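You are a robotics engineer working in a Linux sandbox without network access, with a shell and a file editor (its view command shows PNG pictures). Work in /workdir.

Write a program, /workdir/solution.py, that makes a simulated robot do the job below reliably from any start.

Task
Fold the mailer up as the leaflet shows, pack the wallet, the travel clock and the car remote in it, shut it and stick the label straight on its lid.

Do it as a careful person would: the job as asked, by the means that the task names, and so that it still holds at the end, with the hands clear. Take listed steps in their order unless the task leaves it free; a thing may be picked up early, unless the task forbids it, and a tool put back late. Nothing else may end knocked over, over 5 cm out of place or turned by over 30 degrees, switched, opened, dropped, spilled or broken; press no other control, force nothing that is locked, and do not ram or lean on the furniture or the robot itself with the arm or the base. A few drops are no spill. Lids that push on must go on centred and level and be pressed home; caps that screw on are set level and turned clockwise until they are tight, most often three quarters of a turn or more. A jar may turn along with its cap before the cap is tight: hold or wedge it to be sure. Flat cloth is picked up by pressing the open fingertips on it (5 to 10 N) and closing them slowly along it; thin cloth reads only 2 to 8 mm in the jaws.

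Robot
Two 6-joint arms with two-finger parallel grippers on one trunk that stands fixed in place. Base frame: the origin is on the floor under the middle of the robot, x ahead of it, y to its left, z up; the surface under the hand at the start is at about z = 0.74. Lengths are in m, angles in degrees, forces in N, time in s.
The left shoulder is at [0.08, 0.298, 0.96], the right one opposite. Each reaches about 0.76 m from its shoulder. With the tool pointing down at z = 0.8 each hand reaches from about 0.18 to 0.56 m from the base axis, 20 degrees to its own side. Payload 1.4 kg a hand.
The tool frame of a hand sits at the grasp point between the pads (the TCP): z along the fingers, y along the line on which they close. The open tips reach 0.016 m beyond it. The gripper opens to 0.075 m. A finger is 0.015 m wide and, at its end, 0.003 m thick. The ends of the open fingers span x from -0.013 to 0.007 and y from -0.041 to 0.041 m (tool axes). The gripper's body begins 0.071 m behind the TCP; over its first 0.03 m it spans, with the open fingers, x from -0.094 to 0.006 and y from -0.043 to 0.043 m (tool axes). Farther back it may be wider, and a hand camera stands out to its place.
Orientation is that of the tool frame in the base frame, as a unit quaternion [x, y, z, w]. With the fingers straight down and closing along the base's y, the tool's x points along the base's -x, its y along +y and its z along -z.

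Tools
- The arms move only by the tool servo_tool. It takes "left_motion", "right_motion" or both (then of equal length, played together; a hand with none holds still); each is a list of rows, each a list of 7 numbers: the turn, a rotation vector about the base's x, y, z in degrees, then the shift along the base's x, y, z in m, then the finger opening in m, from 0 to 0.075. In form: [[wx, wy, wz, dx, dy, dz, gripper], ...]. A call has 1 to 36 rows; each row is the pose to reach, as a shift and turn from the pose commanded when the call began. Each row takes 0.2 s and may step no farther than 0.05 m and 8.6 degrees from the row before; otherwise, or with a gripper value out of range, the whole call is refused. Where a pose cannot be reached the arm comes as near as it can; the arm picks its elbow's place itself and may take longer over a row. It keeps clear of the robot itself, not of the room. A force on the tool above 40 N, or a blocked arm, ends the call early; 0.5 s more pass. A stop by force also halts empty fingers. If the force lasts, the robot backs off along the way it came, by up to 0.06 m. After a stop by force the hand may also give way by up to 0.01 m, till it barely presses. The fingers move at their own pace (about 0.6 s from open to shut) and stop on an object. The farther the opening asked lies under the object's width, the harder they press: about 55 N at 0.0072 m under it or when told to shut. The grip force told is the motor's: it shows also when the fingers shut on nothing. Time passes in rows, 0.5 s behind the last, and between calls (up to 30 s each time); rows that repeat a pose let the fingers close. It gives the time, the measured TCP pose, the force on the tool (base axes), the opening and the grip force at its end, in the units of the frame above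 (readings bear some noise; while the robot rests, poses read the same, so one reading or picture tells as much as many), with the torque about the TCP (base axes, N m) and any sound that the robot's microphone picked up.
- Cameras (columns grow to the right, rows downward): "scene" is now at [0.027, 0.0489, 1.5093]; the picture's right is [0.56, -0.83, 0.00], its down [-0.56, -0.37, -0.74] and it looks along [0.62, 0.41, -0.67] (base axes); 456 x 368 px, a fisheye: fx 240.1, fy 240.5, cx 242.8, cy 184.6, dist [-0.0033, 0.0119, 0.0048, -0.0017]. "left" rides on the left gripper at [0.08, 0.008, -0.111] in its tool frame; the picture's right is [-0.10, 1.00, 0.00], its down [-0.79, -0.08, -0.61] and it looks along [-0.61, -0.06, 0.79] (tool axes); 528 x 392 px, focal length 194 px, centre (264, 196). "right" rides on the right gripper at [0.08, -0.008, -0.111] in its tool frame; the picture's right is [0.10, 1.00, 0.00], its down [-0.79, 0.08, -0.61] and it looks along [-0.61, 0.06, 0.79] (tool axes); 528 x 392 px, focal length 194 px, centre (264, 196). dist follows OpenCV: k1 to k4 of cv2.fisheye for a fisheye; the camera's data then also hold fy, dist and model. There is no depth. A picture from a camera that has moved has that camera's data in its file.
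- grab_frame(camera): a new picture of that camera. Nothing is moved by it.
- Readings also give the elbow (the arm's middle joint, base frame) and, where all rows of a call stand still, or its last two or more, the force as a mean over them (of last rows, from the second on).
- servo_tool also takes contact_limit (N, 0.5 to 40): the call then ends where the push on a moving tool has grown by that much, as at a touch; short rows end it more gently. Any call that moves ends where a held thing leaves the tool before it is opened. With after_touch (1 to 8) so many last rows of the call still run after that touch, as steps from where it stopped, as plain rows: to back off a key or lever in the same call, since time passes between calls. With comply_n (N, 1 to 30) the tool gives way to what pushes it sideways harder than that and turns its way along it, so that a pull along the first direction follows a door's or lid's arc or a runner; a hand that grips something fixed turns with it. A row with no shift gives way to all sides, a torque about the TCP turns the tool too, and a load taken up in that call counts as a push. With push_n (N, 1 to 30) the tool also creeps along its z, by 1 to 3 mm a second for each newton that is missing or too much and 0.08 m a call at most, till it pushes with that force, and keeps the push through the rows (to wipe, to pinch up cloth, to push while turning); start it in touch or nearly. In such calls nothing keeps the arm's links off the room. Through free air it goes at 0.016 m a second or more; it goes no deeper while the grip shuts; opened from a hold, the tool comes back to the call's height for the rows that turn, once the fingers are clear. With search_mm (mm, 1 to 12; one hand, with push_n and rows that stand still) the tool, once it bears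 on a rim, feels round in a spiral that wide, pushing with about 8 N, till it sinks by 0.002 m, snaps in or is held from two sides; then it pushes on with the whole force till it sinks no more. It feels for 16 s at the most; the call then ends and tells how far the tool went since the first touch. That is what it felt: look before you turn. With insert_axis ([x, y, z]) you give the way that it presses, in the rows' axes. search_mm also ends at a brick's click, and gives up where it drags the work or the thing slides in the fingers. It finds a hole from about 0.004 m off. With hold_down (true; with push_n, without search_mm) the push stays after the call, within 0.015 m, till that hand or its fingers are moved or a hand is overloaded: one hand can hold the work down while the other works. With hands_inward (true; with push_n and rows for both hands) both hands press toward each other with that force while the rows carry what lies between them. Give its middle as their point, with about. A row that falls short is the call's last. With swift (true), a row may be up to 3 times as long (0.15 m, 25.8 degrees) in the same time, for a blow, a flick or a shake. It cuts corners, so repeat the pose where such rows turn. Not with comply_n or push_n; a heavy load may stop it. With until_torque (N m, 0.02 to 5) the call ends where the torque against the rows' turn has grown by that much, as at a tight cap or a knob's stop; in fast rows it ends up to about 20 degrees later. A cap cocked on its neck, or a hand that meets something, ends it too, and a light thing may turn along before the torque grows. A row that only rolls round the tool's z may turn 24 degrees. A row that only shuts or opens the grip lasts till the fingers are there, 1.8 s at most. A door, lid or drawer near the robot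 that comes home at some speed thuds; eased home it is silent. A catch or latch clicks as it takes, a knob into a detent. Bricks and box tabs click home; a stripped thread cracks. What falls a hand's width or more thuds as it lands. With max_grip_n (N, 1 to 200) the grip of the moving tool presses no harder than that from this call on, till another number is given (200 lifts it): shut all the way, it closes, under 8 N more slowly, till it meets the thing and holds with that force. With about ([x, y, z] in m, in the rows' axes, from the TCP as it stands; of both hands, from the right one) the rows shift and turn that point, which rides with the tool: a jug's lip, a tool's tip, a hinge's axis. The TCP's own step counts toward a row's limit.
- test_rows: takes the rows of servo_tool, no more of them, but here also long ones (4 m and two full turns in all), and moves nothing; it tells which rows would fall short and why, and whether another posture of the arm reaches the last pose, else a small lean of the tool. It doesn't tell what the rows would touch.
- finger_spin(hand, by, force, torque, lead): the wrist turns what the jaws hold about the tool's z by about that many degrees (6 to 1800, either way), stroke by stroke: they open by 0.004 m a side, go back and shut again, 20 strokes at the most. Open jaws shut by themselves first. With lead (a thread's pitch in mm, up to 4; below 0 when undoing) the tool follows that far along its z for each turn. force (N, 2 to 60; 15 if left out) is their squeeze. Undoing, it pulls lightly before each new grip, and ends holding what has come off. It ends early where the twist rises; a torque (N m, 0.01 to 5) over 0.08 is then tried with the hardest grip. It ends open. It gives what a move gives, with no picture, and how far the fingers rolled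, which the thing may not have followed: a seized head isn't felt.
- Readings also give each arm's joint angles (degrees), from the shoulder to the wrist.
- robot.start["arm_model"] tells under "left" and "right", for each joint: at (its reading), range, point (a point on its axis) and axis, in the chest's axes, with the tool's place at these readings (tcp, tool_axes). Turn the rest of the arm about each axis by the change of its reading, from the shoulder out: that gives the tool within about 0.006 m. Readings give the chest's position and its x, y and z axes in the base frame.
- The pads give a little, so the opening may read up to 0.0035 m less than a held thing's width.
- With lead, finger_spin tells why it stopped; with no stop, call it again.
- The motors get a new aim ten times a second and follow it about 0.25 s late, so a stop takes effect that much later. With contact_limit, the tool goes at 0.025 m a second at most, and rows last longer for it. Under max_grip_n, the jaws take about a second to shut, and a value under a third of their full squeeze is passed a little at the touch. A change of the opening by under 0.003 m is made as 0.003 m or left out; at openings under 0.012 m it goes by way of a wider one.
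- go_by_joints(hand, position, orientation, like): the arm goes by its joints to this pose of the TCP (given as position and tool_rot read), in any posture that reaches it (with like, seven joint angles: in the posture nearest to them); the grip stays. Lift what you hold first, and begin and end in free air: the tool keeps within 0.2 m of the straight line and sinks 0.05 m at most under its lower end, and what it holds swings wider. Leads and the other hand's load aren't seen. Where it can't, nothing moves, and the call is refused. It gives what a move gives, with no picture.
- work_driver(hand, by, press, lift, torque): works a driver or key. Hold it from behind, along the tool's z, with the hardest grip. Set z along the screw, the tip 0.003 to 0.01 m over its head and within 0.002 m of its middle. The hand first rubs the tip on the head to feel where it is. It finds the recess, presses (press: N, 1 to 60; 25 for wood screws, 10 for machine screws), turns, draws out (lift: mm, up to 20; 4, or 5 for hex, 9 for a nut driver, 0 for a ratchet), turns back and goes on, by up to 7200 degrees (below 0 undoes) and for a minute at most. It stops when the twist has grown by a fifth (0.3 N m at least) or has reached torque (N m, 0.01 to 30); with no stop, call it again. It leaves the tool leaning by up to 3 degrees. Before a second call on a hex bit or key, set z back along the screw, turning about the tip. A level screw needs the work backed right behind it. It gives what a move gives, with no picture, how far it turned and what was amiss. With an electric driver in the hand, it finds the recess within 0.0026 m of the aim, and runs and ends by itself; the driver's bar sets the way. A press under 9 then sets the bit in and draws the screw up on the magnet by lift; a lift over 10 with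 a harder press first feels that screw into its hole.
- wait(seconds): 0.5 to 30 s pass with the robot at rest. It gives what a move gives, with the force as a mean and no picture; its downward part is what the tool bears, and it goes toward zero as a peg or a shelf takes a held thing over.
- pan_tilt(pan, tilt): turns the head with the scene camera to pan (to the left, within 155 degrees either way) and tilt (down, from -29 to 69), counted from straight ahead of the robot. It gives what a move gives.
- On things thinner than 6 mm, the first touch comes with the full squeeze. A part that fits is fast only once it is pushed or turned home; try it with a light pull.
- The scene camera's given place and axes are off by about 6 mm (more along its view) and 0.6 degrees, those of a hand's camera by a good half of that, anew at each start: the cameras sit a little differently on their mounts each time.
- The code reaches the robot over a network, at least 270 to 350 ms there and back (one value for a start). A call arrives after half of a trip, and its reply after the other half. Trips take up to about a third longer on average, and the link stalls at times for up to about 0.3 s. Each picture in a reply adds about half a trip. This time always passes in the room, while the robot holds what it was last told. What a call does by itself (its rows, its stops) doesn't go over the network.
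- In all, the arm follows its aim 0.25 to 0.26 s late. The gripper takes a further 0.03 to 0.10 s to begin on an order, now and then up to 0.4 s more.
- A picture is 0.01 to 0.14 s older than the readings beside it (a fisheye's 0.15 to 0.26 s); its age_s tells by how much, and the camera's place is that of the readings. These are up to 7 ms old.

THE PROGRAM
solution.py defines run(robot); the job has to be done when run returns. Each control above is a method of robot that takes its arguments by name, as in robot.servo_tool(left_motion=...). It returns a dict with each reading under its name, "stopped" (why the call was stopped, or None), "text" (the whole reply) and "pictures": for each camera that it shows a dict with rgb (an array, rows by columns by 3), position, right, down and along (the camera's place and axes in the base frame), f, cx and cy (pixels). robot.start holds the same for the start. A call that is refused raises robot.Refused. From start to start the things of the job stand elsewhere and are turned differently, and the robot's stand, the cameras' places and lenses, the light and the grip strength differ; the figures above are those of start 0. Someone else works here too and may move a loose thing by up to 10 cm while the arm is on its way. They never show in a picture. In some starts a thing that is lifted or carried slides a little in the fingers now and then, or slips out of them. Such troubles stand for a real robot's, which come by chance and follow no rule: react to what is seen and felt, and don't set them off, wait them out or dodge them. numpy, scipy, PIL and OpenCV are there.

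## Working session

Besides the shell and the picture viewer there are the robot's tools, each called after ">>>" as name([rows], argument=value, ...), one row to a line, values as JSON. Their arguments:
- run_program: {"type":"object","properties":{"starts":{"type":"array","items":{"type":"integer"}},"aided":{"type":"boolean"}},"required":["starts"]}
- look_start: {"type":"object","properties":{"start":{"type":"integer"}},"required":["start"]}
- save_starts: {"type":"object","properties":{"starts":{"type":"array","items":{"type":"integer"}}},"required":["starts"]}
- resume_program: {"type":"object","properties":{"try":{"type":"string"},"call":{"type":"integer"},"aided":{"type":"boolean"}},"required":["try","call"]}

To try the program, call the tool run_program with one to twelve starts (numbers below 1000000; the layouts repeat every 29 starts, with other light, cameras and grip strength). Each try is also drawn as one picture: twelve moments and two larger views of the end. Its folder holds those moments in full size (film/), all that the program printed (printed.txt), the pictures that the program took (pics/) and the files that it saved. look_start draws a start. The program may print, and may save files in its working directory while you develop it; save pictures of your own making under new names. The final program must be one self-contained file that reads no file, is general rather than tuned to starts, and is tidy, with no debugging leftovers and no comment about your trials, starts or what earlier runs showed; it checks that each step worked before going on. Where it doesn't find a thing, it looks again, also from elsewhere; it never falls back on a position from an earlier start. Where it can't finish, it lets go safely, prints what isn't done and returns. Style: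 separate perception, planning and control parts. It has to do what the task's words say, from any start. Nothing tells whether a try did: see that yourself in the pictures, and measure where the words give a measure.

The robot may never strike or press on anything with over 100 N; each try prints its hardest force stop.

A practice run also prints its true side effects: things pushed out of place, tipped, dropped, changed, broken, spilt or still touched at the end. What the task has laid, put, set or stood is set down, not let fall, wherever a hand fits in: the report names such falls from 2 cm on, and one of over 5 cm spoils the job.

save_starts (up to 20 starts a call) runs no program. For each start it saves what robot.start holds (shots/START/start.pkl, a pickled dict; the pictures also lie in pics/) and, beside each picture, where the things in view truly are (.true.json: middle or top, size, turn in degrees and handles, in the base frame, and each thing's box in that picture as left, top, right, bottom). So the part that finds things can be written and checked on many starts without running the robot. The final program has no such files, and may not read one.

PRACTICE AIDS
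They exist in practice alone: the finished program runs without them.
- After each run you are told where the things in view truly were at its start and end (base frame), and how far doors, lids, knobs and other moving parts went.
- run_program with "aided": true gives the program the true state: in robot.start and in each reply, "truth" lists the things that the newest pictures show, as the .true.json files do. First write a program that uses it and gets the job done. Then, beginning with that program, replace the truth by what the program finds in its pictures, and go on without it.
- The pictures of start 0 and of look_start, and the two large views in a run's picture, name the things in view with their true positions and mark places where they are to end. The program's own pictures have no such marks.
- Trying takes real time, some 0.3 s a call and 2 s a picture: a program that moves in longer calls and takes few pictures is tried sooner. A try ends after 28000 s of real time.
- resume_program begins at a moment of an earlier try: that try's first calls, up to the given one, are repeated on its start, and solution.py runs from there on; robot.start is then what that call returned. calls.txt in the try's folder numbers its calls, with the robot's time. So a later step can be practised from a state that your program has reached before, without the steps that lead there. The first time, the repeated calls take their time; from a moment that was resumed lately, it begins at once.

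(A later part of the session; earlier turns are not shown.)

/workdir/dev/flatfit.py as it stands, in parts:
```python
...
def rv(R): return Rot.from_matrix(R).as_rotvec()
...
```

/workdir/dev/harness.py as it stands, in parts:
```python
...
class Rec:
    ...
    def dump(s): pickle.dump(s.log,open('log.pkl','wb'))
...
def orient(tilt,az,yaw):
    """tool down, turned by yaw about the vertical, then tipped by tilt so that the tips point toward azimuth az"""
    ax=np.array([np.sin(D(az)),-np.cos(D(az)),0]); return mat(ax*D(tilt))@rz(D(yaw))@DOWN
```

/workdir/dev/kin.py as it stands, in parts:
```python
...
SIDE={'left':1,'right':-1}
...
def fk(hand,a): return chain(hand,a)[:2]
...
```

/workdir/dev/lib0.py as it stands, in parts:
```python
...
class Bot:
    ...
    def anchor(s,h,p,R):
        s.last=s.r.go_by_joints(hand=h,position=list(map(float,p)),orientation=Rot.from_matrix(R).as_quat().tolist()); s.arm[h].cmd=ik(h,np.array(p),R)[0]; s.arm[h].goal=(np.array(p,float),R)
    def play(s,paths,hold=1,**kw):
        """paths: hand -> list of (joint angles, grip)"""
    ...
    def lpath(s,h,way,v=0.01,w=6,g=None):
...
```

```bash
cd /workdir; cat dev/harness.py dev/util.py dev/flatfit.py dev/view.py dev/show.py dev/out.sh; cat solution.py
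```

```text
import numpy as np, pickle, time, traceback
from scipy.spatial.transform import Rotation as Rot
from kin import *
class Rec:
    def __init__(s,robot):
        s.r=robot; s.start=robot.start; s.Refused=robot.Refused; s.log=[('start',{},robot.start)]
    def __getattr__(s,n):
        f=getattr(s.r,n)
        def g(**k):
            r=f(**k); s.log.append((n,k,r)); return r
        return g
    def dump(s): pickle.dump(s.log,open('log.pkl','wb'))
def rv(R): return Rot.from_matrix(R).as_rotvec()
def mat(v): return Rot.from_rotvec(v).as_matrix()
def orient(tilt,az,yaw):
    """tool down, turned by yaw about the vertical, then tipped by tilt so that the tips point toward azimuth az"""
    ax=np.array([np.sin(D(az)),-np.cos(D(az)),0]); return mat(ax*D(tilt))@rz(D(yaw))@DOWN
import numpy as np, cv2, pickle, json
from scipy.spatial.transform import Rotation as Rot
def load(s): return pickle.load(open(f'/workdir/shots/{s}/start.pkl','rb'))
def truth(s):
    T={}
    for c in ['scene','left','right']:
        for t in json.load(open(f'/workdir/shots/{s}/pics/000_{c}.true.json'))['things']: T[t['name']]=t
    return T
def camR(p):
    R=np.array([p['right'],p['down'],p['along']],float).T
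    u,_,v=np.linalg.svd(R); return u@v
def project(p,P):
    P=np.asarray(P,float); X=(P-np.asarray(p['position']))@camR(p)
    if p.get('model')=='fisheye':
        r=np.hypot(X[...,0],X[...,1]); th=np.arctan2(r,X[...,2]); k=p['dist']
        d=th*(1+k[0]*th**2+k[1]*th**4+k[2]*th**6+k[3]*th**8)/np.maximum(r,1e-9)
        return np.stack([p['f']*d*X[...,0]+p['cx'],p['fy']*d*X[...,1]+p['cy']],-1)
    z=np.maximum(X[...,2],1e-6)
    return np.stack([p['f']*X[...,0]/z+p['cx'],p['f']*X[...,1]/z+p['cy']],-1)
def ray(p,uv):
    uv=np.asarray(uv,float)
    x=(uv[...,0]-p['cx'])/p['f']; y=(uv[...,1]-p['cy'])/p.get('fy',p['f'])
    if p.get('model')=='fisheye':
        d=np.hypot(x,y); th=d.copy(); k=p['dist']
        for _ in range(10): th=d/(1+k[0]*th**2+k[1]*th**4+k[2]*th**6+k[3]*th**8)
        s=np.sin(th)/np.maximum(d,1e-9); v=np.stack([x*s,y*s,np.cos(th)],-1)
    else: v=np.stack([x,y,np.ones_like(x)],-1)
    return v@camR(p).T
def onplane(p,uv,z):
    v=ray(p,uv); o=np.asarray(p['position']); return o+v*((z-o[2])/v[...,2])[...,None]
def topview(p,z=0.741,x0=0.05,x1=0.95,y0=-0.75,y1=0.75,res=0.002):
    xs=np.arange(x1,x0,-res); ys=np.arange(y1,y0,-res)
    X,Y=np.meshgrid(xs,ys,indexing='ij'); uv=project(p,np.stack([X,Y,np.full_like(X,z)],-1)).astype(np.float32)
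    return cv2.remap(p['rgb'],uv[...,0],uv[...,1],cv2.INTER_CUBIC)
import numpy as np, cv2
from scipy.ndimage import map_coordinates
from scipy.optimize import least_squares
from kin import *
from util import *
def mat(v): return Rot.from_rotvec(v).as_matrix()
def rv(R): return Rot.from_matrix(R).as_rotvec()
HALF=[(12,-120.7),(95,-120.7),None,(97,-118.7),(115.6,-117.2),(140.6,-102.5),(140.6,-57),None,(145,-50.9),(170,-50.9),None,(173,-46.7),(246.2,-43.6),(246.2,-12),None,(246.2,12),(246.2,43.6),(173,46.7),None,(170,50.9),(145,50.9),None,(140.6,57),(140.6,102.5),(115.6,117.2),None,(110,128.2),(120,134.2),(130.3,142.2),(140.6,152.3),(149.6,163.5),(149.6,186.9),(90,208.2),None,(83,218),(83,258),None,(62,280.5),(0,280.5)]
def samples(half=HALF,step=4):
    P=[];N=[]
    for a,b in zip(half,half[1:]):
        if a is None or b is None: continue
        a=np.array(a,float);b=np.array(b,float);L=np.linalg.norm(b-a);n=max(1,int(L/step)); t=(b-a)/L
        for i in range(n):
            p=a+(b-a)*(i+.5)/n
            for s in (1,-1): P.append([s*p[0],p[1],3]); N.append([s*t[1],-t[0],0])
    return np.array(P)/1000,np.array(N)
def proj(R,o,K,P):
    X=(P-o)@R; z=np.maximum(X[:,2],1e-3); x=X[:,:2]/z[:,None]; r2=(x**2).sum(1,keepdims=True)
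    return K[0]*x*(1+K[3]*r2)+K[1:3]
def edges(rgb,R,o,K,P,N,rad):
    f=rgb.astype(np.float32); g=cv2.GaussianBlur(f[...,0]-0.6*f[...,2],(0,0),0.7); ch=cv2.GaussianBlur(np.log((f[...,0]+5)/(f[...,2]+5)),(0,0),1.0)
    T=np.cross(N,[0,0,1]); u=proj(R,o,K,P); t=proj(R,o,K,P+T*1e-4)-u; n=np.stack([t[:,1],-t[:,0]],1); n/=np.linalg.norm(n,axis=1,keepdims=True)+1e-12
    n*=np.sign(((proj(R,o,K,P+N*1e-4)-u)*n).sum(1))[:,None]
    s=np.arange(-rad-4,rad+4.01,0.5); Q=u[:,None]+n[:,None]*s[None,:,None]
    G=map_coordinates(g,[Q[...,1],Q[...,0]],order=1,cval=np.nan); C=map_coordinates(ch,[Q[...,1],Q[...,0]],order=1,cval=np.nan)
    d=G[:,6:-10]-G[:,10:-6]; ok=(C[:,:-16]>0.25)&(C[:,16:]<-0.12)
    d=np.nan_to_num(d); sc=np.where(ok,d,0); k=np.clip(sc.argmax(1),1,d.shape[1]-2); i=np.arange(len(P))
    a,b,c=d[i,k-1],d[i,k],d[i,k+1]; off=s[8:-8][k]+0.5*np.clip(0.5*(a-c)/np.minimum(a-2*b+c,-1e-6),-1,1)
    good=(sc[i,k]>8)&(((P-o)@R)[:,2]>0.02)
    return good,u+n*off[:,None],n
def fitpose(rgb,R,o,K,P,N,rads=(25,15,8,4,3,2)):
    for rad in rads:
        good,q,n=edges(rgb,R,o,K,P,N,rad)
        def res(x): return np.r_[((proj(mat(x[:3])@R,o+x[3:],K,P[good])-q[good])*n[good]).sum(1),x*3]
        x=least_squares(res,np.zeros(6),loss='cauchy',f_scale=rad/5).x; r=res(x)[:-6]
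        R=mat(x[:3])@R; o=o+x[3:]
    return R,o,good,q,n,r
import pickle, numpy as np, cv2, glob, sys
def runlog(n):
    d=sorted(glob.glob(f'/workdir/runs/{int(n):03d}_*'))[0]
    return pickle.load(open(d+'/log.pkl','rb'))
def pics(log):
    """(call index, camera, picture, last readings)"""
    out=[]; last=log[0][2]
    for i,(n,k,r) in enumerate(log):
        if 'left_position' in r: last=r
        for c,p in r.get('pictures',{}).items(): out.append((i,c,p,last))
    return out
def sheet(ims,path,cols=4,scale=1.0,labels=None):
    ims=[cv2.resize(np.ascontiguousarray(i),None,fx=scale,fy=scale,interpolation=cv2.INTER_AREA if scale<1 else cv2.INTER_CUBIC) for i in ims]
    h=max(i.shape[0] for i in ims); w=max(i.shape[1] for i in ims); rows=(len(ims)+cols-1)//cols
    W=np.zeros((rows*h,min(cols,len(ims))*w,3),np.uint8)
    for k,i in enumerate(ims):
        if i.ndim==2: i=np.dstack([i]*3)
        i=i.copy()
        if labels is not None: cv2.putText(i,str(labels[k]),(4,16),0,0.5,(255,255,0),1,cv2.LINE_AA)
        W[k//cols*h:k//cols*h+i.shape[0],k%cols*w:k%cols*w+i.shape[1]]=i
    cv2.imwrite(path,W[...,::-1])
import sys,glob; sys.path.insert(0,'/workdir/dev')
from view import *
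n=sys.argv[1]
if n=='last': n=sorted(glob.glob('/workdir/runs/*'))[-1].split('/')[-1].split('_')[0]
P=pics(runlog(n)); P=[p for p in P if p[0]>0]
sel=eval('P['+sys.argv[2]+']') if len(sys.argv)>2 and ':' in sys.argv[2] else ([p for p in P if p[0] in eval('['+sys.argv[2]+']')] if len(sys.argv)>2 else P)
print(len(P),[(p[0],p[1][0]) for p in sel])
cols=int(sys.argv[3]) if len(sys.argv)>3 else 4; sc=float(sys.argv[4]) if len(sys.argv)>4 else 0.75
def prep(c,im):
    if c=='scene': return cv2.resize(im[20:236,83:373],(528,392),interpolation=cv2.INTER_CUBIC)
    return im[::-1,::-1]
sheet([prep(p[1],p[2]['rgb']) for p in sel],'/workdir/v/a.png',cols,sc,[f'{p[0]}{p[1][0]}' for p in sel])
cd /workdir; cut -c1-${1:-200} $(ls -d runs/* | tail -1)/printed.txt
import sys; sys.path.insert(0,'/workdir/dev')
from lib0 import *
def run(robot):
    b=Bot(robot)
    try:
        for h in SIDE: b.anchor(h,[0.3,0.3*SIDE[h],0.95],orient(0,0,0))
        for r,t in ((0.33,10),(0.52,35)):
            b.play({h:b.jpath(h,[r,0.25*SIDE[h],0.9],orient(t,0,-20*SIDE[h]),0) for h in SIDE},2)
            a0={h:b.arm[h].cmd.copy() for h in SIDE}; sg=np.array([1,1,-1,1,1,1])
            for step in (0.3,1.0):
                cur=0
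                for d,n in ((1,6),(1,3),(1,1),(-1,6),(-1,3),(-1,1)):
                    b.play({h:[(a0[h]+D(sg*(cur+d*step*(i+1))),0) for i in range(n)] for h in SIDE},1); cur+=d*step*n
                    print(r,step,d,n,*[(np.degrees(b.q(h)-b.arm[h].cmd)*sg).round(2) for h in SIDE])
            b.last=b.r.wait(seconds=5); print('wait',*[(np.degrees(b.q(h)-b.arm[h].cmd)*sg).round(2) for h in SIDE],grav('left',a0['left']))
    finally: b.r.dump()
```

View /workdir/start0/pics/000_scene.png

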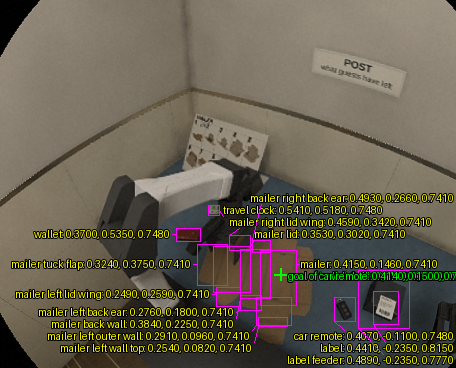

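```bash
cd /workdir; ls v runs/005_start11 runs/005_start11/film runs/009_start11 runs/009_start11/film; cat runs/005_start11/calls.txt | cut -c1-150 | head -40; cat runs/009_start11/printed.txt | cut -c1-220 | head -60
```

```text
runs/005_start11:
cal.pkl
calls.txt
film
film.png
log.pkl
pics
printed.txt
solution.py

runs/005_start11/film:
00_0s.png
01_7s.png
02_19s.png
03_24s.png
04_31s.png
05_36s.png
06_51s.png
07_57s.png
08_66s.png
09_72s.png
10_87s.png
11_88s.png

runs/009_start11:
calls.txt
film
film.png
log.pkl
pics
printed.txt
solution.py

runs/009_start11/film:
00_54s.png
01_62s.png
02_75s.png
03_81s.png
04_86s.png
05_101s.png
06_107s.png
07_138s.png
08_146s.png
09_154s.png
10_175s.png
11_175s.png

v:
a.png
all0.png
all1.png
all2.png
b.png
comp.png
s0_left.png
s0_right.png
s0_scene.png
1 1.4 s go_by_joints
2 2.6 s go_by_joints
3 4.0 s pan_tilt
4 7.2 s servo_tool
5 9.8 s servo_tool
6 10.2 s grab_frame
7 13.4 s servo_tool
8 13.7 s grab_frame
9 18.3 s servo_tool
10 18.6 s grab_frame
11 24.3 s servo_tool
12 24.6 s grab_frame
13 27.4 s servo_tool
14 30.6 s servo_tool
15 33.9 s servo_tool
16 36.5 s servo_tool
17 36.8 s grab_frame
18 40.0 s servo_tool
19 40.3 s grab_frame
20 44.8 s servo_tool
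21 45.1 s grab_frame
22 50.7 s servo_tool
23 51.0 s grab_frame
24 53.8 s servo_tool
25 57.0 s servo_tool
26 62.0 s servo_tool
27 65.8 s servo_tool
28 66.1 s grab_frame
29 68.7 s servo_tool
30 69.0 s grab_frame
31 71.6 s servo_tool
32 71.9 s grab_frame
33 74.5 s servo_tool
34 74.8 s grab_frame
35 79.6 s servo_tool
36 79.9 s grab_frame
37 83.7 s servo_tool
38 84.0 s grab_frame
39 86.6 s servo_tool
40 86.9 s grab_frame
 l cmd [-60.  10.   3.] is [-62.3   9.8   1.2] dq [-0.06 -3.24 -1.49 -0.34  6.52 -1.52] F [-1.5 -1.8 13.7] w 0.0
 r cmd [  70. -132.   -4.] is [  69.5 -131.7    0.8] dq [-0.06 -1.08 -0.11  1.02 -0.09  0.06] F [ 0.2 -1.1  5.4] w 0.0
 r cmd [  70. -114.   -4.] is [  71.1 -129.8    0.7] dq [ 1.33 -2.02  0.44  3.95 -1.5   1.15] F [ 0.5 -9.7 11.8] w 0.0
  truth  [([0.388, 0.004, 0.741], -81.0, 0)]
 r cmd [  70.  -111.8   18.3] is [  70.9 -112.5   16.4] dq [-0.24  0.29 -0.14  0.28 -0.51 -0.16] F [-1.5  0.7 -0.9] w 0.0
  truth  [([0.388, 0.004, 0.741], -81.0, 0)]
 r cmd [  70.  -105.3   34. ] is [  70.1 -105.9   33.4] dq [ 0.05  0.1  -0.12  0.28 -0.04  0.21] F [-0.8  0.7  0.2] w 0.0
  truth  [([0.388, 0.004, 0.741], -81.0, 0)]
 r cmd [ 70.  -87.9  40.4] is [ 70.5 -88.6  40.1] dq [ 0.02 -0.05 -0.09  0.45 -0.02  0.36] F [-0.2  0.1  0.9] w 0.0
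 l cmd [-60.  10.   3.] is [-62.1   9.7   1.3] dq [-0.04 -3.2  -1.53 -0.29  6.65 -1.5 ] F [-1.5 -1.  12.7] w 0.0
  truth  [([0.388, 0.004, 0.741], -81.0, 0)]
  truth  [([0.388, 0.004, 0.741], -81.0, 0)]
 r cmd [ 70.  -67.8  53.2] is [ 70.5 -69.3  51.9] dq [ 0.17  0.16  0.17 -0.06  0.09  0.25] F [ 0.2 -0.6 -1.8] w 0.0
 l cmd [-60.  10.   3.] is [-62.1   9.7   1.3] dq [-0.02 -3.19 -1.5  -0.36  6.72 -1.5 ] F [-1.1 -1.  13. ] w 0.0
  truth  [([0.388, 0.004, 0.741], -81.0, 0)]
  truth  [([0.388, 0.004, 0.741], -81.0, 0)]
 r cmd [ 70.  -49.   56.5] is [ 71.  -50.3  57.3] dq [ 0.03 -0.46  0.51 -0.2  -0.06  0.1 ] F [ 0.8 -1.4  0.8] w 0.0
 l cmd [-60.  10.   3.] is [-62.1   9.5   1.1] dq [-0.02 -3.14 -1.51 -0.36  6.77 -1.51] F [-1.3 -1.1 13. ] w 0.0
  truth  [([0.388, 0.004, 0.741], -81.0, 0)]
  truth  [([0.388, 0.004, 0.741], -81.0, 0)]
  truth  [([0.388, 0.004, 0.741], -81.0, 0)]
 r cmd [ 70.  -30.2  53.2] is [ 70.8 -31.7  53.4] dq [ 0.12 -0.25  0.17  0.36  0.1   0.19] F [ 0.2 -1.   0.2] w 0.0
 l cmd [-60.  10.   3.] is [-61.9   9.6   1.1] dq [-0.03 -3.14 -1.51 -0.41  6.77 -1.56] F [-1.4 -1.  12.9] w 0.0
  truth  [([0.388, 0.004, 0.741], -81.0, 0)]
  truth  [([0.388, 0.004, 0.741], -81.0, 0)]
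 r cmd [ 70.  -13.6  43.6] is [ 70.6 -13.9  44.4] dq [-0.02 -0.24  0.35 -0.34  0.01 -0.22] F [ 0.8 -1.8  1.4] w 0.0
 l cmd [-60.  10.   3.] is [-61.8   9.6   1.2] dq [-0.01 -3.13 -1.49 -0.46  6.87 -1.56] F [-0.9 -1.3 12.9] w 0.0
  truth  [([0.388, 0.004, 0.741], -81.0, 0)]
  truth  [([0.388, 0.004, 0.741], -81.0, 0)]
  truth  [([0.388, 0.004, 0.741], -81.0, 0)]
```

View /workdir/runs/009_start11/film.png

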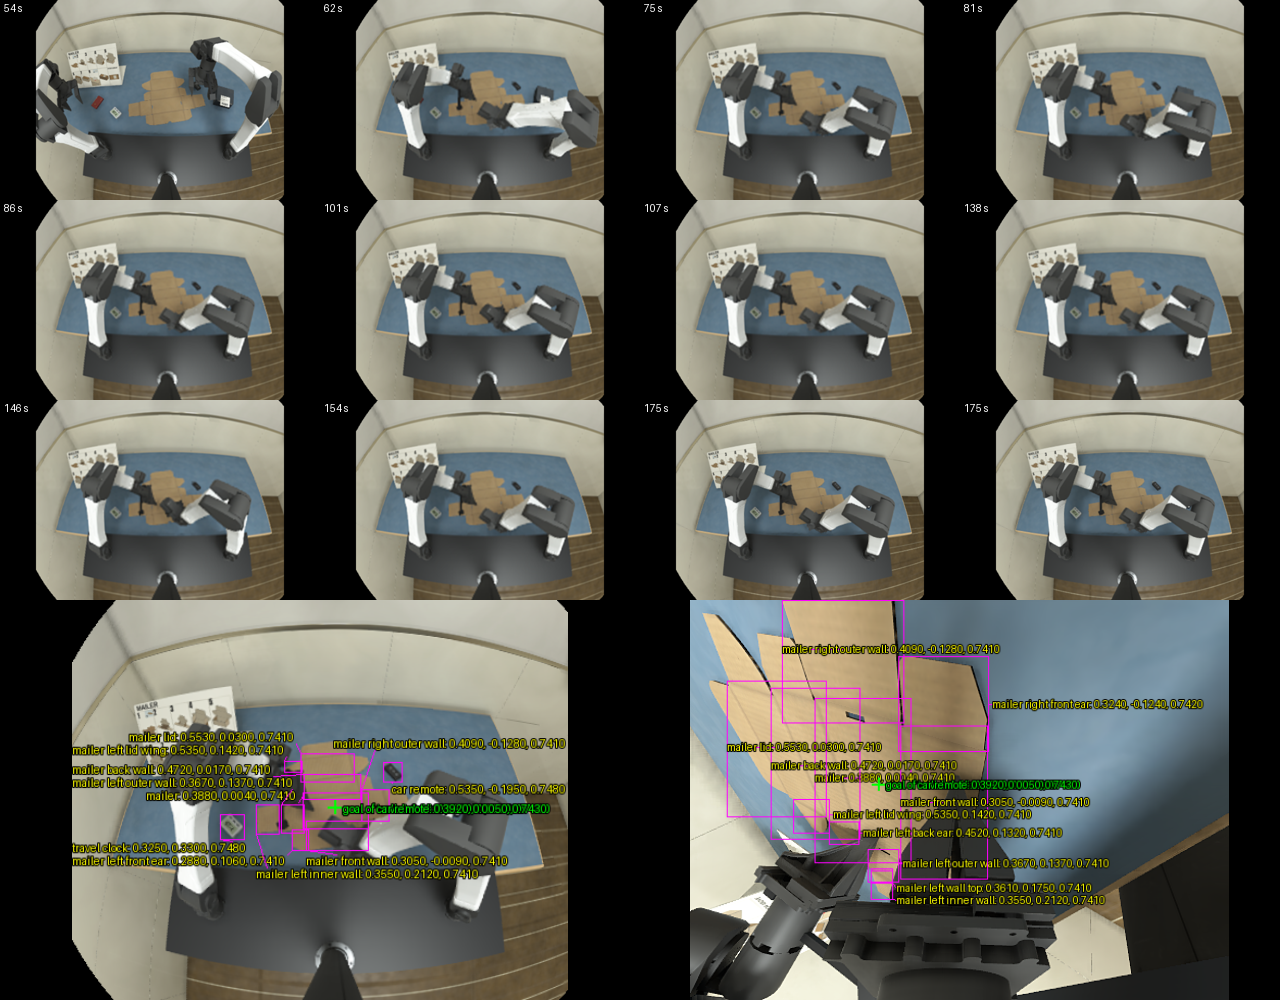

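```bash
cd /workdir; cat runs/009_start11/solution.py; cat runs/005_start11/solution.py; python3 dev/show.py 9 "0:12" 4 0.75
```

```text
import sys; sys.path.insert(0,'/workdir/dev')
from lib0 import *
def run(robot):
    b=Bot(robot); b.load('/workdir/runs/005_start11/cal.pkl'); h='right'; l='left'
    try:
        b.play({l:b.jpath(l,*b.tip(l,[-60,10,60],35,-90,0),0), h:b.jpath(h,*b.tip(h,[70,-130,90],22,0,90),0)},2)
        b.line(l,[b.tip(l,[-60,10,3],35,-90,0),b.tip(l,[-60,10,3],35,-90,0)+(0,[0,0,-12])]); b.rep(l)
        T=lambda y,z,t=22: b.tip(h,[70,y,z],t,0,90)
        b.line(h,[T(-132,10),T(-132,-4)],0.008); b.rep(h); b.pic(h)
        b.line(h,[T(-114,-4)],0.004); b.rep(h); b.truth()
        def arc(a,r): return T(-49-r*np.cos(D(a)),1.5+r*np.sin(D(a)),min(22+a*0.5,45))
        b.line(h,[arc(a,65) for a in (0,5,10,15)],0.003); b.rep(h); b.pic(h); b.truth()
        b.line(h,[arc(a,65) for a in (20,25,30)],0.003); b.rep(h); b.pic(h); b.truth()
        for A in (45,70,90,110,130):
            b.line(h,[arc(a,55) for a in np.linspace(30,A,8)],0.006); b.rep(h); b.rep(l); b.pic(h); b.truth()
            b.line(h,[arc(a,55) for a in np.linspace(A,10,8)],0.006); b.last=b.r.wait(seconds=1); b.truth()
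            if A in (90,130): b.last=b.r.wait(seconds=20); b.truth()
        b.pic('scene')
    finally: b.r.dump()
import sys; sys.path.insert(0,'/workdir/dev')
from lib0 import *
def run(robot):
    b=Bot(robot)
    try:
        for h in SIDE: b.anchor(h,[0.25,0.45*SIDE[h],1.0],orient(0,0,30*SIDE[h]))
        b.last=b.r.pan_tilt(pan=0,tilt=62)
        b.calibrate([0.388,0.004,D(-80.7)]); b.save('cal')
        # look at the right gripper with the left camera
        b.go('left',[0.36,0.12,0.93],orient(60,-90,-90))
        for g in (0.075,0.0):
            for yaw in (0,45,90,135) if g else (0,90,135):
                R=orient(0,0,yaw); b.go('right',np.array([0.36,-0.08,0.84])+R@[0.044,0,0],R,g); b.pic('left')
        b.pic('right')
    finally: b.r.dump()
9 [(4, 'r'), (7, 'r'), (9, 'r'), (11, 'r'), (15, 'r'), (19, 'r'), (24, 'r'), (28, 'r'), (32, 's')]
```

View /workdir/v/a.png

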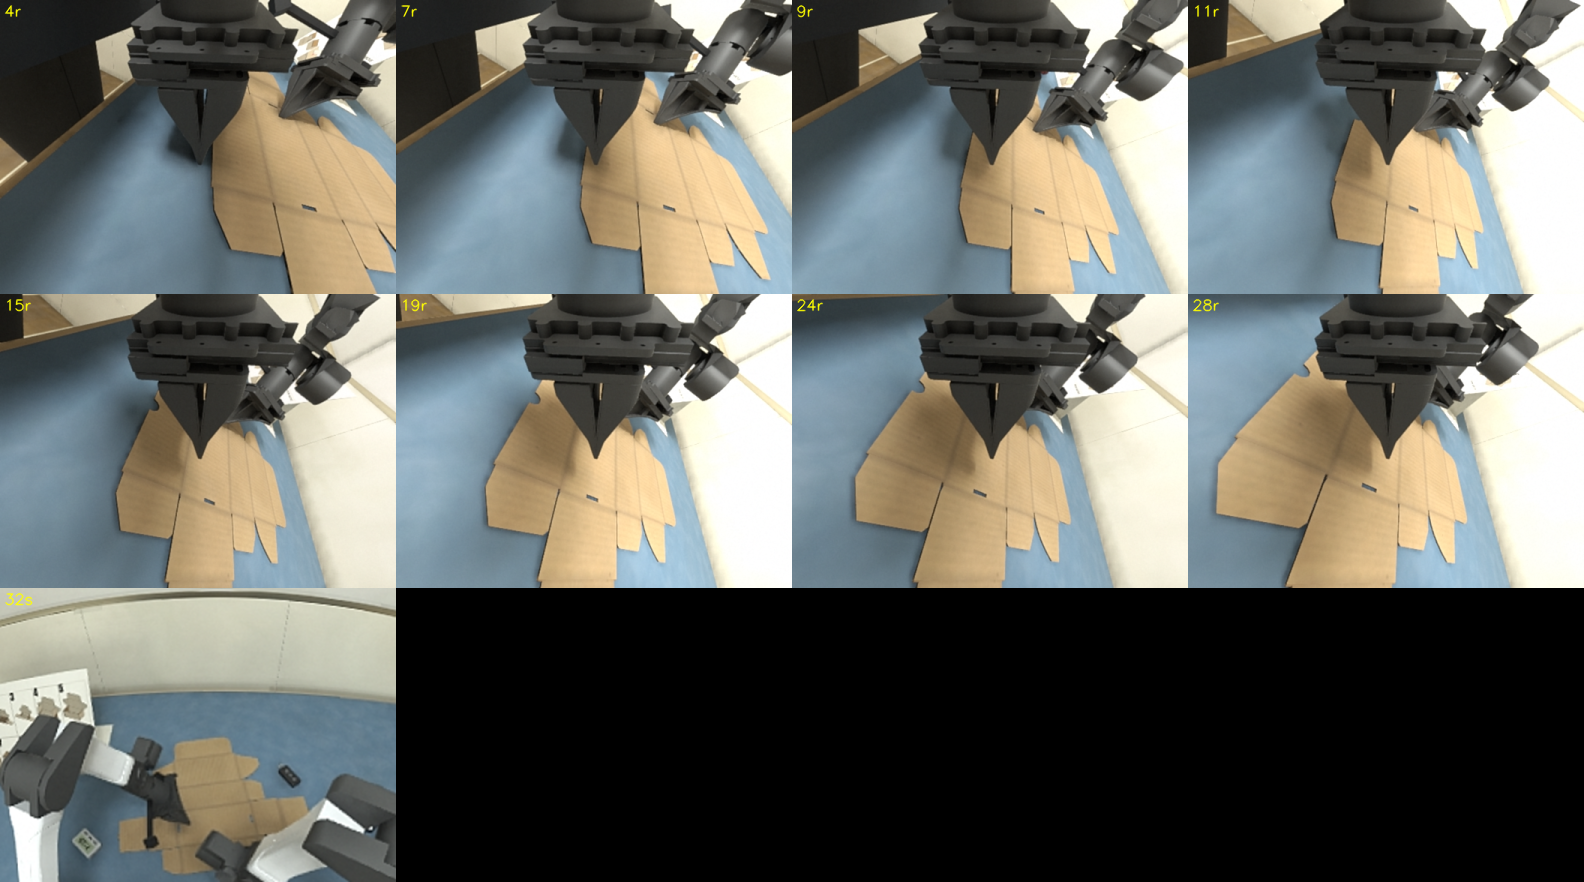

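```bash
cd /workdir; cat runs/010_start11/printed.txt | cut -c1-200; cat runs/010_start12/printed.txt | cut -c1-200 | head -14
```

```text
0.33 0.3 1 6 [-0.11 -0.1  -0.28 -0.19 -0.2  -0.12] [-0.23 -0.27 -0.33 -0.44 -0.37 -0.39]
0.33 0.3 1 3 [-0.2  -0.28 -0.3  -0.17 -0.4  -0.08] [-0.08 -0.4  -0.4  -0.39 -0.05 -0.21]
0.33 0.3 1 1 [-0.2  -0.02 -0.28 -0.19 -0.31 -0.27] [-0.12 -0.16 -0.15 -0.14 -0.2  -0.28]
0.33 0.3 -1 6 [0.22 0.4  0.31 0.18 0.38 0.58] [0.19 0.21 0.03 0.1  0.44 0.3 ]
0.33 0.3 -1 3 [0.14 0.27 0.18 0.31 0.29 0.38] [ 0.12  0.17 -0.02 -0.08  0.32 -0.02]
0.33 0.3 -1 1 [0.11 0.15 0.05 0.12 0.28 0.21] [0.22 0.48 0.3  0.33 0.23 0.2 ]
0.33 1.0 1 6 [-0.23 -0.23 -0.17  0.04 -0.27 -0.24] [-0.3  -0.46 -0.55 -0.53 -0.41 -0.47]
0.33 1.0 1 3 [-0.15 -0.2  -0.09 -0.06 -0.08 -0.29] [-0.29 -0.02 -0.12 -0.21 -0.28 -0.34]
0.33 1.0 1 1 [-0.16 -0.26 -0.34 -0.24 -0.3  -0.39] [ 0.01 -0.39 -0.5  -0.36  0.07 -0.  ]
0.33 1.0 -1 6 [0.08 0.29 0.18 0.27 0.31 0.31] [0.12 0.31 0.07 0.24 0.14 0.22]
0.33 1.0 -1 3 [0.15 0.26 0.17 0.18 0.39 0.15] [0.21 0.3  0.13 0.13 0.19 0.17]
0.33 1.0 -1 1 [-0.01  0.08 -0.06  0.13  0.17  0.32] [ 0.07  0.04 -0.3   0.    0.02  0.28]
wait [-0.01  0.03 -0.08  0.12  0.17  0.32] [ 0.09  0.06 -0.23  0.    0.13  0.29] [ 0.     5.62   5.092  0.24   0.026 -0.002]
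0.52 0.3 1 6 [-0.21 -0.32 -0.13 -0.05 -0.33 -0.01] [-0.28 -0.4  -0.36 -0.21 -0.47 -0.33]
0.52 0.3 1 3 [-0.03 -0.49 -0.56 -0.3  -0.24 -0.12] [-0.08 -0.54 -0.5  -0.13 -0.07 -0.32]
0.52 0.3 1 1 [-0.2  -0.57 -0.75 -0.49 -0.25  0.  ] [-0.15 -0.78 -0.89 -0.52 -0.25 -0.41]
0.52 0.3 -1 6 [ 0.18  0.33 -0.15 -0.1   0.34  0.21] [ 0.1   0.33 -0.13 -0.05  0.19  0.22]
0.52 0.3 -1 3 [0.06 0.5  0.15 0.22 0.06 0.23] [0.25 0.47 0.26 0.12 0.3  0.3 ]
0.52 0.3 -1 1 [ 0.09  0.23 -0.16 -0.15  0.05  0.11] [0.22 0.57 0.48 0.43 0.39 0.3 ]
0.52 1.0 1 6 [-0.12 -0.41 -0.37 -0.28 -0.16 -0.01] [-0.18 -0.59 -0.62 -0.32 -0.35 -0.08]
0.52 1.0 1 3 [-0.21 -0.41 -0.38 -0.11 -0.5  -0.31] [-0.15 -0.64 -0.79 -0.64 -0.23 -0.19]
0.52 1.0 1 1 [-0.14 -0.27  0.06  0.35 -0.39 -0.13] [-0.18 -0.17  0.03  0.09 -0.3  -0.04]
0.52 1.0 -1 6 [ 0.09  0.31 -0.07 -0.03  0.26  0.14] [ 0.11  0.2  -0.15  0.03  0.04  0.07]
0.52 1.0 -1 3 [-0.12  0.35  0.19  0.37 -0.    0.09] [0.23 0.61 0.48 0.52 0.45 0.34]
0.52 1.0 -1 1 [0.14 0.3  0.13 0.22 0.33 0.18] [ 0.01  0.43  0.14  0.23  0.08 -0.01]
wait [0.14 0.31 0.12 0.21 0.32 0.18] [ 0.    0.42  0.12  0.22  0.08 -0.02] [ 0.     8.972  5.7    0.859  0.048 -0.007]
0.33 0.3 1 6 [-0.19 -0.44 -0.5  -0.49 -0.33 -0.42] [-0.18 -0.34 -0.53 -0.29 -0.22 -0.45]
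0.33 0.3 1 3 [-0.32 -0.56 -0.54 -0.41 -0.36 -0.14] [-0.1  -0.35 -0.62 -0.5  -0.06 -0.22]
0.33 0.3 1 1 [-0.1  -0.61 -0.58 -0.28 -0.2  -0.11] [-0.21 -0.03 -0.09  0.01 -0.22 -0.27]
0.33 0.3 -1 6 [0.19 0.29 0.25 0.24 0.38 0.35] [ 0.2   0.27  0.13  0.29  0.21 -0.  ]
0.33 0.3 -1 3 [ 0.01  0.5   0.34  0.13  0.1  -0.05] [ 0.2   0.25 -0.03  0.01  0.43  0.16]
0.33 0.3 -1 1 [0.14 0.28 0.18 0.18 0.44 0.12] [0.12 0.27 0.12 0.09 0.46 0.3 ]
0.33 1.0 1 6 [-0.13 -0.23 -0.32 -0.48 -0.31 -0.3 ] [-0.11 -0.3  -0.31 -0.21 -0.15 -0.39]
0.33 1.0 1 3 [-0.1   0.07  0.29  0.2  -0.19 -0.25] [-0.26 -0.08  0.06  0.15 -0.19 -0.3 ]
0.33 1.0 1 1 [-0.11 -0.04 -0.03  0.01 -0.32 -0.27] [-0.29 -0.41 -0.34 -0.28 -0.3  -0.42]
0.33 1.0 -1 6 [0.08 0.23 0.06 0.04 0.15 0.35] [0.39 0.39 0.31 0.32 0.37 0.59]
0.33 1.0 -1 3 [-0.11  0.47  0.38  0.29 -0.01 -0.27] [0.18 0.28 0.07 0.1  0.14 0.08]
0.33 1.0 -1 1 [ 0.2  -0.1  -0.12 -0.    0.38  0.14] [-0.02  0.25  0.14  0.29  0.11  0.18]
wait [ 0.15 -0.1  -0.12 -0.    0.38  0.14] [-0.03  0.24  0.13  0.28  0.11  0.17] [ 0.     5.62   5.092  0.24   0.026 -0.002]
0.52 0.3 1 6 [-0.21 -0.08  0.09  0.16 -0.13 -0.16] [-0.07 -0.09 -0.1  -0.02 -0.17  0.07]
```

```bash
cd /workdir; cat > solution.py <<'EOF'
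import sys; sys.path.insert(0,'/workdir/dev')
from lib0 import *
def run(robot):
    b=Bot(robot)
    try:
        for h in SIDE: b.anchor(h,[0.4,0.25*SIDE[h],0.9],orient(10,0,0))
        def pr(tag):
            o=[]
            for h in SIDE:
                p,R=fk(h,b.arm[h].cmd); pr_=np.array(b.last[h+'_position']); Rr=Rot.from_quat(b.last[h+'_tool_rot']).as_matrix()
                o+=[((pr_-p)*1000).round(1),np.degrees(rv(Rr@R.T)).round(2)]
            print(tag,*o)
        for i in range(5):
            b.play({h:[(b.arm[h].cmd,0.075)] for h in SIDE},1); pr('still')
        for i in range(14):
            b.play({h:b.lpath(h,[(b.arm[h].goal[0]+[0,0,-0.001],b.arm[h].goal[1])]) for h in SIDE},1); pr('down1')
        for i in range(10):
            b.play({h:b.lpath(h,[(b.arm[h].goal[0]+[0.003,0,0],b.arm[h].goal[1])]) for h in SIDE},1); pr('x3')
        for i in range(3):
            b.play({h:[(b.arm[h].cmd,0.075)] for h in SIDE},1); pr('still')
        for i in range(8):
            b.play({h:b.lpath(h,[(b.arm[h].goal[0]+[0.0,0,0.02],b.arm[h].goal[1]),(b.arm[h].goal[0],b.arm[h].goal[1])],0.004) for h in SIDE},2); pr('updown')
    finally: b.r.dump()
EOF
```

```text
(no output)
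```

>>> run_program(starts=[11])

```text
start 11: the program ran to its end; ended at 71 s after 42 calls; force stops 0; side effects: none; picture: runs/011_start11/film.png
truly, at the start (base frame, m): mailer middle [0.388, 0.004, 0.741], turned -81.0 degrees; wallet middle [0.401, 0.49, 0.748], turned 153.0 degrees; mailer inside top [0.392, 0.005, 0.743], turned -81.0 degrees; travel clock middle [0.325, 0.33, 0.748], turned 50.0 degrees; car remote middle [0.535, -0.195, 0.748], turned 34.0 degrees; label middle [0.376, -0.354, 0.815], turned -106.0 degrees; mailer left inner wall middle [0.355, 0.213, 0.741], turned to -0.0 degrees (shut 90.0, open 0.0); mailer left wall top middle [0.361, 0.175, 0.741], turned to -0.0 degrees (shut 90.0, open 0.0); mailer left outer wall middle [0.367, 0.137, 0.741], turned to -0.0 degrees (shut 90.0, open 0.0); label feeder middle [0.422, -0.367, 0.777], turned -106.0 degrees; mailer left back ear middle [0.451, 0.133, 0.741], turned to 0.0 degrees (shut 90.0, open 0.0); mailer left front ear middle [0.288, 0.107, 0.741], turned to -0.0 degrees (shut 90.0, open 0.0); mailer left lid wing middle [0.534, 0.142, 0.741], turned to 0.0 degrees (shut 90.0, open 0.0); mailer back wall middle [0.471, 0.018, 0.741], turned to -0.0 degrees (shut 90.0, open 0.0); mailer front wall middle [0.305, -0.009, 0.741], turned to 0.0 degrees (shut 90.0, open 0.0); mailer lid middle [0.553, 0.031, 0.741], turned to -0.0 degrees (shut 90.0, open 0.0)
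truly, at the end (base frame, m): mailer middle [0.388, 0.004, 0.741], turned -81.0 degrees; wallet middle [0.401, 0.49, 0.748], turned 153.0 degrees; mailer inside top [0.392, 0.005, 0.743], turned -81.0 degrees; travel clock middle [0.325, 0.33, 0.748], turned 50.0 degrees; car remote middle [0.535, -0.195, 0.748], turned 34.0 degrees; label middle [0.376, -0.354, 0.815], turned -106.0 degrees; mailer right inner wall middle [0.421, -0.204, 0.741], turned to -0.0 degrees (shut 90.0, open 0.0); label feeder middle [0.422, -0.367, 0.777], turned -106.0 degrees; mailer right wall top middle [0.415, -0.166, 0.741], turned to -0.0 degrees (shut 90.0, open 0.0); mailer left inner wall middle [0.355, 0.213, 0.741], turned to -0.0 degrees (shut 90.0, open 0.0); mailer left wall top middle [0.361, 0.175, 0.741], turned to -0.0 degrees (shut 90.0, open 0.0); mailer left back ear middle [0.451, 0.133, 0.741], turned to 0.0 degrees (shut 90.0, open 0.0); mailer right outer wall middle [0.409, -0.128, 0.741], turned to -0.0 degrees (shut 90.0, open 0.0); mailer left outer wall middle [0.367, 0.137, 0.741], turned to -0.0 degrees (shut 90.0, open 0.0); mailer left lid wing middle [0.534, 0.142, 0.741], turned to 0.0 degrees (shut 90.0, open 0.0); mailer right back ear middle [0.488, -0.098, 0.741], turned to 0.0 degrees (shut 90.0, open 0.0)
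truly, parts that move: mailer left inner wall turns from 90 (shut) to 0 (open) degrees: -0 at the start, -0 to -0 on the way, -0 at the end; mailer left wall top turns from 90 (shut) to 0 (open) degrees: -0 at the start, -0 to -0 on the way, -0 at the end; mailer left outer wall turns from 90 (shut) to 0 (open) degrees: -0 at the start, -0 to -0 on the way, -0 at the end; mailer left back ear turns from 90 (shut) to 0 (open) degrees: 0 at the start, 0 to 0 on the way, 0 at the end; mailer left front ear turns from 90 (shut) to 0 (open) degrees: -0 at the start, -0 to -0 on the way, -0 at the end; mailer left lid wing turns from 90 (shut) to 0 (open) degrees: 0 at the start, 0 to 0 on the way, 0 at the end; mailer back wall turns from 90 (shut) to 0 (open) degrees: -0 at the start, -0 to -0 on the way, -0 at the end; mailer front wall turns from 90 (shut) to 0 (open) degrees: 0 at the start, 0 to 0 on the way, 0 at the end
 0.15]
down1 [-0.4 -0.4 -0.4] [-0.04  0.31  0.22] [0.3 1.2 1.5] [ 0.24 -0.16  0.15]
down1 [-0.1 -0.4 -0.3] [-0.15  0.19  0.21] [0.4 1.2 2.1] [ 0.24 -0.16  0.15]
down1 [-0.2 -0.1 -0.4] [-0.14  0.19  0.09] [0.6 1.2 3. ] [ 0.24 -0.27  0.15]
down1 [-0.1 -0.5  0.1] [-0.14  0.19  0.09] [0.8 1.2 2.2] [ 0.24 -0.27  0.15]
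down1 [-0.2 -0.5  1.1] [-0.14  0.19  0.09] [0.1 1.1 1.2] [ 0.24 -0.27  0.15]
down1 [ 0.4 -0.8  1.4] [-0.15 -0.03  0.21] [0.5 1.3 1.5] [ 0.24 -0.39  0.15]
down1 [ 0.4 -0.8  2.4] [-0.15 -0.03  0.21] [-0.   1.1  2. ] [ 0.24 -0.16  0.15]
down1 [ 0.4 -0.2  2.2] [-0.15 -0.03  0.21] [-0.4  1.2  1.5] [ 0.24 -0.27  0.15]
down1 [-0.5 -0.5  1.9] [-0.15 -0.03  0.21] [-0.5  1.1  2.5] [ 0.24 -0.27  0.15]
down1 [-0.1  0.   2.1] [-0.15 -0.16  0.21] [0.1 1.2 2.5] [ 0.24 -0.27  0.15]
down1 [ 0.3 -0.6  2.1] [-0.15 -0.16  0.21] [0.3 1.  2.7] [ 0.24 -0.27  0.15]
x3 [-1.8 -0.2  0.2] [-0.15  0.2   0.21] [-0.4  0.8  0.4] [ 0.12 -0.03  0.14]
x3 [-0.9 -0.2  0.5] [-0.04 -0.02  0.22] [-0.2  1.1  1.1] [ 0.24 -0.26  0.15]
x3 [-1.2  0.6  0.4] [-0.04 -0.14  0.22] [-0.5  1.4  0.5] [ 0.24 -0.26  0.15]
x3 [-0.6  0.1  1.2] [-0.14 -0.14  0.09] [-0.3  1.6  0.6] [ 0.25 -0.25  0.03]
x3 [-0.5 -0.2  0.2] [-0.14 -0.01  0.09] [0.2 1.3 0.7] [ 0.24 -0.25  0.15]
x3 [0.7 0.2 1.2] [-0.14 -0.13  0.09] [-0.3  1.6  0. ] [ 0.24 -0.24  0.15]
x3 [ 0.6 -0.2  1.3] [-0.04 -0.12  0.22] [-0.4  0.5  0.2] [ 0.12 -0.24  0.14]
x3 [ 0.  -0.2  0.6] [-0.04 -0.12  0.22] [-0.3  1.   0.8] [ 0.12 -0.23  0.14]
x3 [ 0.5 -0.8  1.4] [-0.04 -0.11  0.22] [0.1 0.8 0.5] [ 0.12 -0.23  0.14]
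x3 [ 0.2 -1.2  0.7] [-0.04 -0.11  0.22] [-0.3  0.8  1.2] [ 0.12 -0.22  0.14]
still [ 0.2 -1.1  0.7] [-0.04 -0.11  0.22] [-0.3  0.8  1.2] [ 0.12 -0.22  0.14]
still [ 0.2 -1.1  0.7] [-0.04 -0.11  0.22] [-0.2  0.8  1.2] [ 0.12 -0.22  0.14]
still [ 0.3 -1.1  0.8] [-0.04 -0.11  0.22] [-0.2  0.8  1.2] [ 0.12 -0.22  0.14]
updown [-0.1 -0.2  2.9] [-0.04 -0.22  0.22] [-0.1  0.1  1.7] [ 0.12 -0.22  0.14]
updown [ 0.2 -0.2  1.8] [-0.04 -0.11  0.22] [0.  0.4 2.4] [ 0.12 -0.22  0.14]
updown [ 0.1 -0.1  2.3] [-0.04 -0.22  0.22] [-0.4  0.1  2.6] [ 0.12 -0.22  0.14]
updown [ 0.3 -0.8  3.3] [-0.03 -0.22  0.1 ] [1.1 0.1 3. ] [ 0.12 -0.34  0.14]
updown [ 0.4 -0.5  1.9] [-0.03 -0.11  0.1 ] [0.  0.  2.1] [ 0.12 -0.22  0.14]
updown [-0.1  0.2  1.9] [-0.04 -0.11  0.22] [1.3 0.2 2.8] [ 0.12 -0.34  0.14]
updown [ 0.8 -0.1  2.5] [-0.04 -0.11  0.22] [-0.1  0.2  2.7] [ 0.12 -0.22  0.14]
updown [ 0.  -0.1  2.8] [-0.03 -0.11  0.1 ] [-0.2  0.2  3. ] [ 0.12 -0.22  0.14]
```

```bash
cd /workdir; bash dev/out.sh
```

```text
still [-0.1 -1.2 -1.4] [-0.13  0.24  0.22] [0.1 1.4 1. ] [ 0.22 -0.33  0.13]
still [-0.1 -1.2 -1.4] [-0.13  0.24  0.22] [0.1 1.4 1. ] [ 0.22 -0.33  0.13]
still [-0.1 -1.2 -1.4] [-0.13  0.24  0.22] [0.1 1.3 1. ] [ 0.22 -0.33  0.13]
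still [-0.1 -1.2 -1.4] [-0.13  0.24  0.22] [0.1 1.3 1. ] [ 0.22 -0.33  0.13]
still [-0.2 -1.2 -1.4] [-0.13  0.24  0.22] [0.1 1.3 1. ] [ 0.22 -0.33  0.13]
down1 [-0.6 -0.  -2. ] [-0.05  0.54  0.33] [-0.8  0.8 -1. ] [0.12 0.2  0.14]
down1 [-0.2 -0.5 -1.1] [-0.04  0.31  0.22] [-0.6  1.3  0. ] [0.11 0.08 0.25]
down1 [-0.7 -0.4 -1.3] [-0.04  0.42  0.22] [0.4 1.2 1. ] [ 0.23 -0.03  0.15]
down1 [-0.4 -0.4 -0.4] [-0.04  0.31  0.22] [0.3 1.2 1.5] [ 0.24 -0.16  0.15]
down1 [-0.1 -0.4 -0.3] [-0.15  0.19  0.21] [0.4 1.2 2.1] [ 0.24 -0.16  0.15]
down1 [-0.2 -0.1 -0.4] [-0.14  0.19  0.09] [0.6 1.2 3. ] [ 0.24 -0.27  0.15]
down1 [-0.1 -0.5  0.1] [-0.14  0.19  0.09] [0.8 1.2 2.2] [ 0.24 -0.27  0.15]
down1 [-0.2 -0.5  1.1] [-0.14  0.19  0.09] [0.1 1.1 1.2] [ 0.24 -0.27  0.15]
down1 [ 0.4 -0.8  1.4] [-0.15 -0.03  0.21] [0.5 1.3 1.5] [ 0.24 -0.39  0.15]
down1 [ 0.4 -0.8  2.4] [-0.15 -0.03  0.21] [-0.   1.1  2. ] [ 0.24 -0.16  0.15]
down1 [ 0.4 -0.2  2.2] [-0.15 -0.03  0.21] [-0.4  1.2  1.5] [ 0.24 -0.27  0.15]
down1 [-0.5 -0.5  1.9] [-0.15 -0.03  0.21] [-0.5  1.1  2.5] [ 0.24 -0.27  0.15]
down1 [-0.1  0.   2.1] [-0.15 -0.16  0.21] [0.1 1.2 2.5] [ 0.24 -0.27  0.15]
down1 [ 0.3 -0.6  2.1] [-0.15 -0.16  0.21] [0.3 1.  2.7] [ 0.24 -0.27  0.15]
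x3 [-1.8 -0.2  0.2] [-0.15  0.2   0.21] [-0.4  0.8  0.4] [ 0.12 -0.03  0.14]
x3 [-0.9 -0.2  0.5] [-0.04 -0.02  0.22] [-0.2  1.1  1.1] [ 0.24 -0.26  0.15]
x3 [-1.2  0.6  0.4] [-0.04 -0.14  0.22] [-0.5  1.4  0.5] [ 0.24 -0.26  0.15]
x3 [-0.6  0.1  1.2] [-0.14 -0.14  0.09] [-0.3  1.6  0.6] [ 0.25 -0.25  0.03]
x3 [-0.5 -0.2  0.2] [-0.14 -0.01  0.09] [0.2 1.3 0.7] [ 0.24 -0.25  0.15]
x3 [0.7 0.2 1.2] [-0.14 -0.13  0.09] [-0.3  1.6  0. ] [ 0.24 -0.24  0.15]
x3 [ 0.6 -0.2  1.3] [-0.04 -0.12  0.22] [-0.4  0.5  0.2] [ 0.12 -0.24  0.14]
x3 [ 0.  -0.2  0.6] [-0.04 -0.12  0.22] [-0.3  1.   0.8] [ 0.12 -0.23  0.14]
x3 [ 0.5 -0.8  1.4] [-0.04 -0.11  0.22] [0.1 0.8 0.5] [ 0.12 -0.23  0.14]
x3 [ 0.2 -1.2  0.7] [-0.04 -0.11  0.22] [-0.3  0.8  1.2] [ 0.12 -0.22  0.14]
still [ 0.2 -1.1  0.7] [-0.04 -0.11  0.22] [-0.3  0.8  1.2] [ 0.12 -0.22  0.14]
still [ 0.2 -1.1  0.7] [-0.04 -0.11  0.22] [-0.2  0.8  1.2] [ 0.12 -0.22  0.14]
still [ 0.3 -1.1  0.8] [-0.04 -0.11  0.22] [-0.2  0.8  1.2] [ 0.12 -0.22  0.14]
updown [-0.1 -0.2  2.9] [-0.04 -0.22  0.22] [-0.1  0.1  1.7] [ 0.12 -0.22  0.14]
updown [ 0.2 -0.2  1.8] [-0.04 -0.11  0.22] [0.  0.4 2.4] [ 0.12 -0.22  0.14]
updown [ 0.1 -0.1  2.3] [-0.04 -0.22  0.22] [-0.4  0.1  2.6] [ 0.12 -0.22  0.14]
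updown [ 0.3 -0.8  3.3] [-0.03 -0.22  0.1 ] [1.1 0.1 3. ] [ 0.12 -0.34  0.14]
updown [ 0.4 -0.5  1.9] [-0.03 -0.11  0.1 ] [0.  0.  2.1] [ 0.12 -0.22  0.14]
updown [-0.1  0.2  1.9] [-0.04 -0.11  0.22] [1.3 0.2 2.8] [ 0.12 -0.34  0.14]
updown [ 0.8 -0.1  2.5] [-0.04 -0.11  0.22] [-0.1  0.2  2.7] [ 0.12 -0.22  0.14]
updown [ 0.  -0.1  2.8] [-0.03 -0.11  0.1 ] [-0.2  0.2  3. ] [ 0.12 -0.22  0.14]
```

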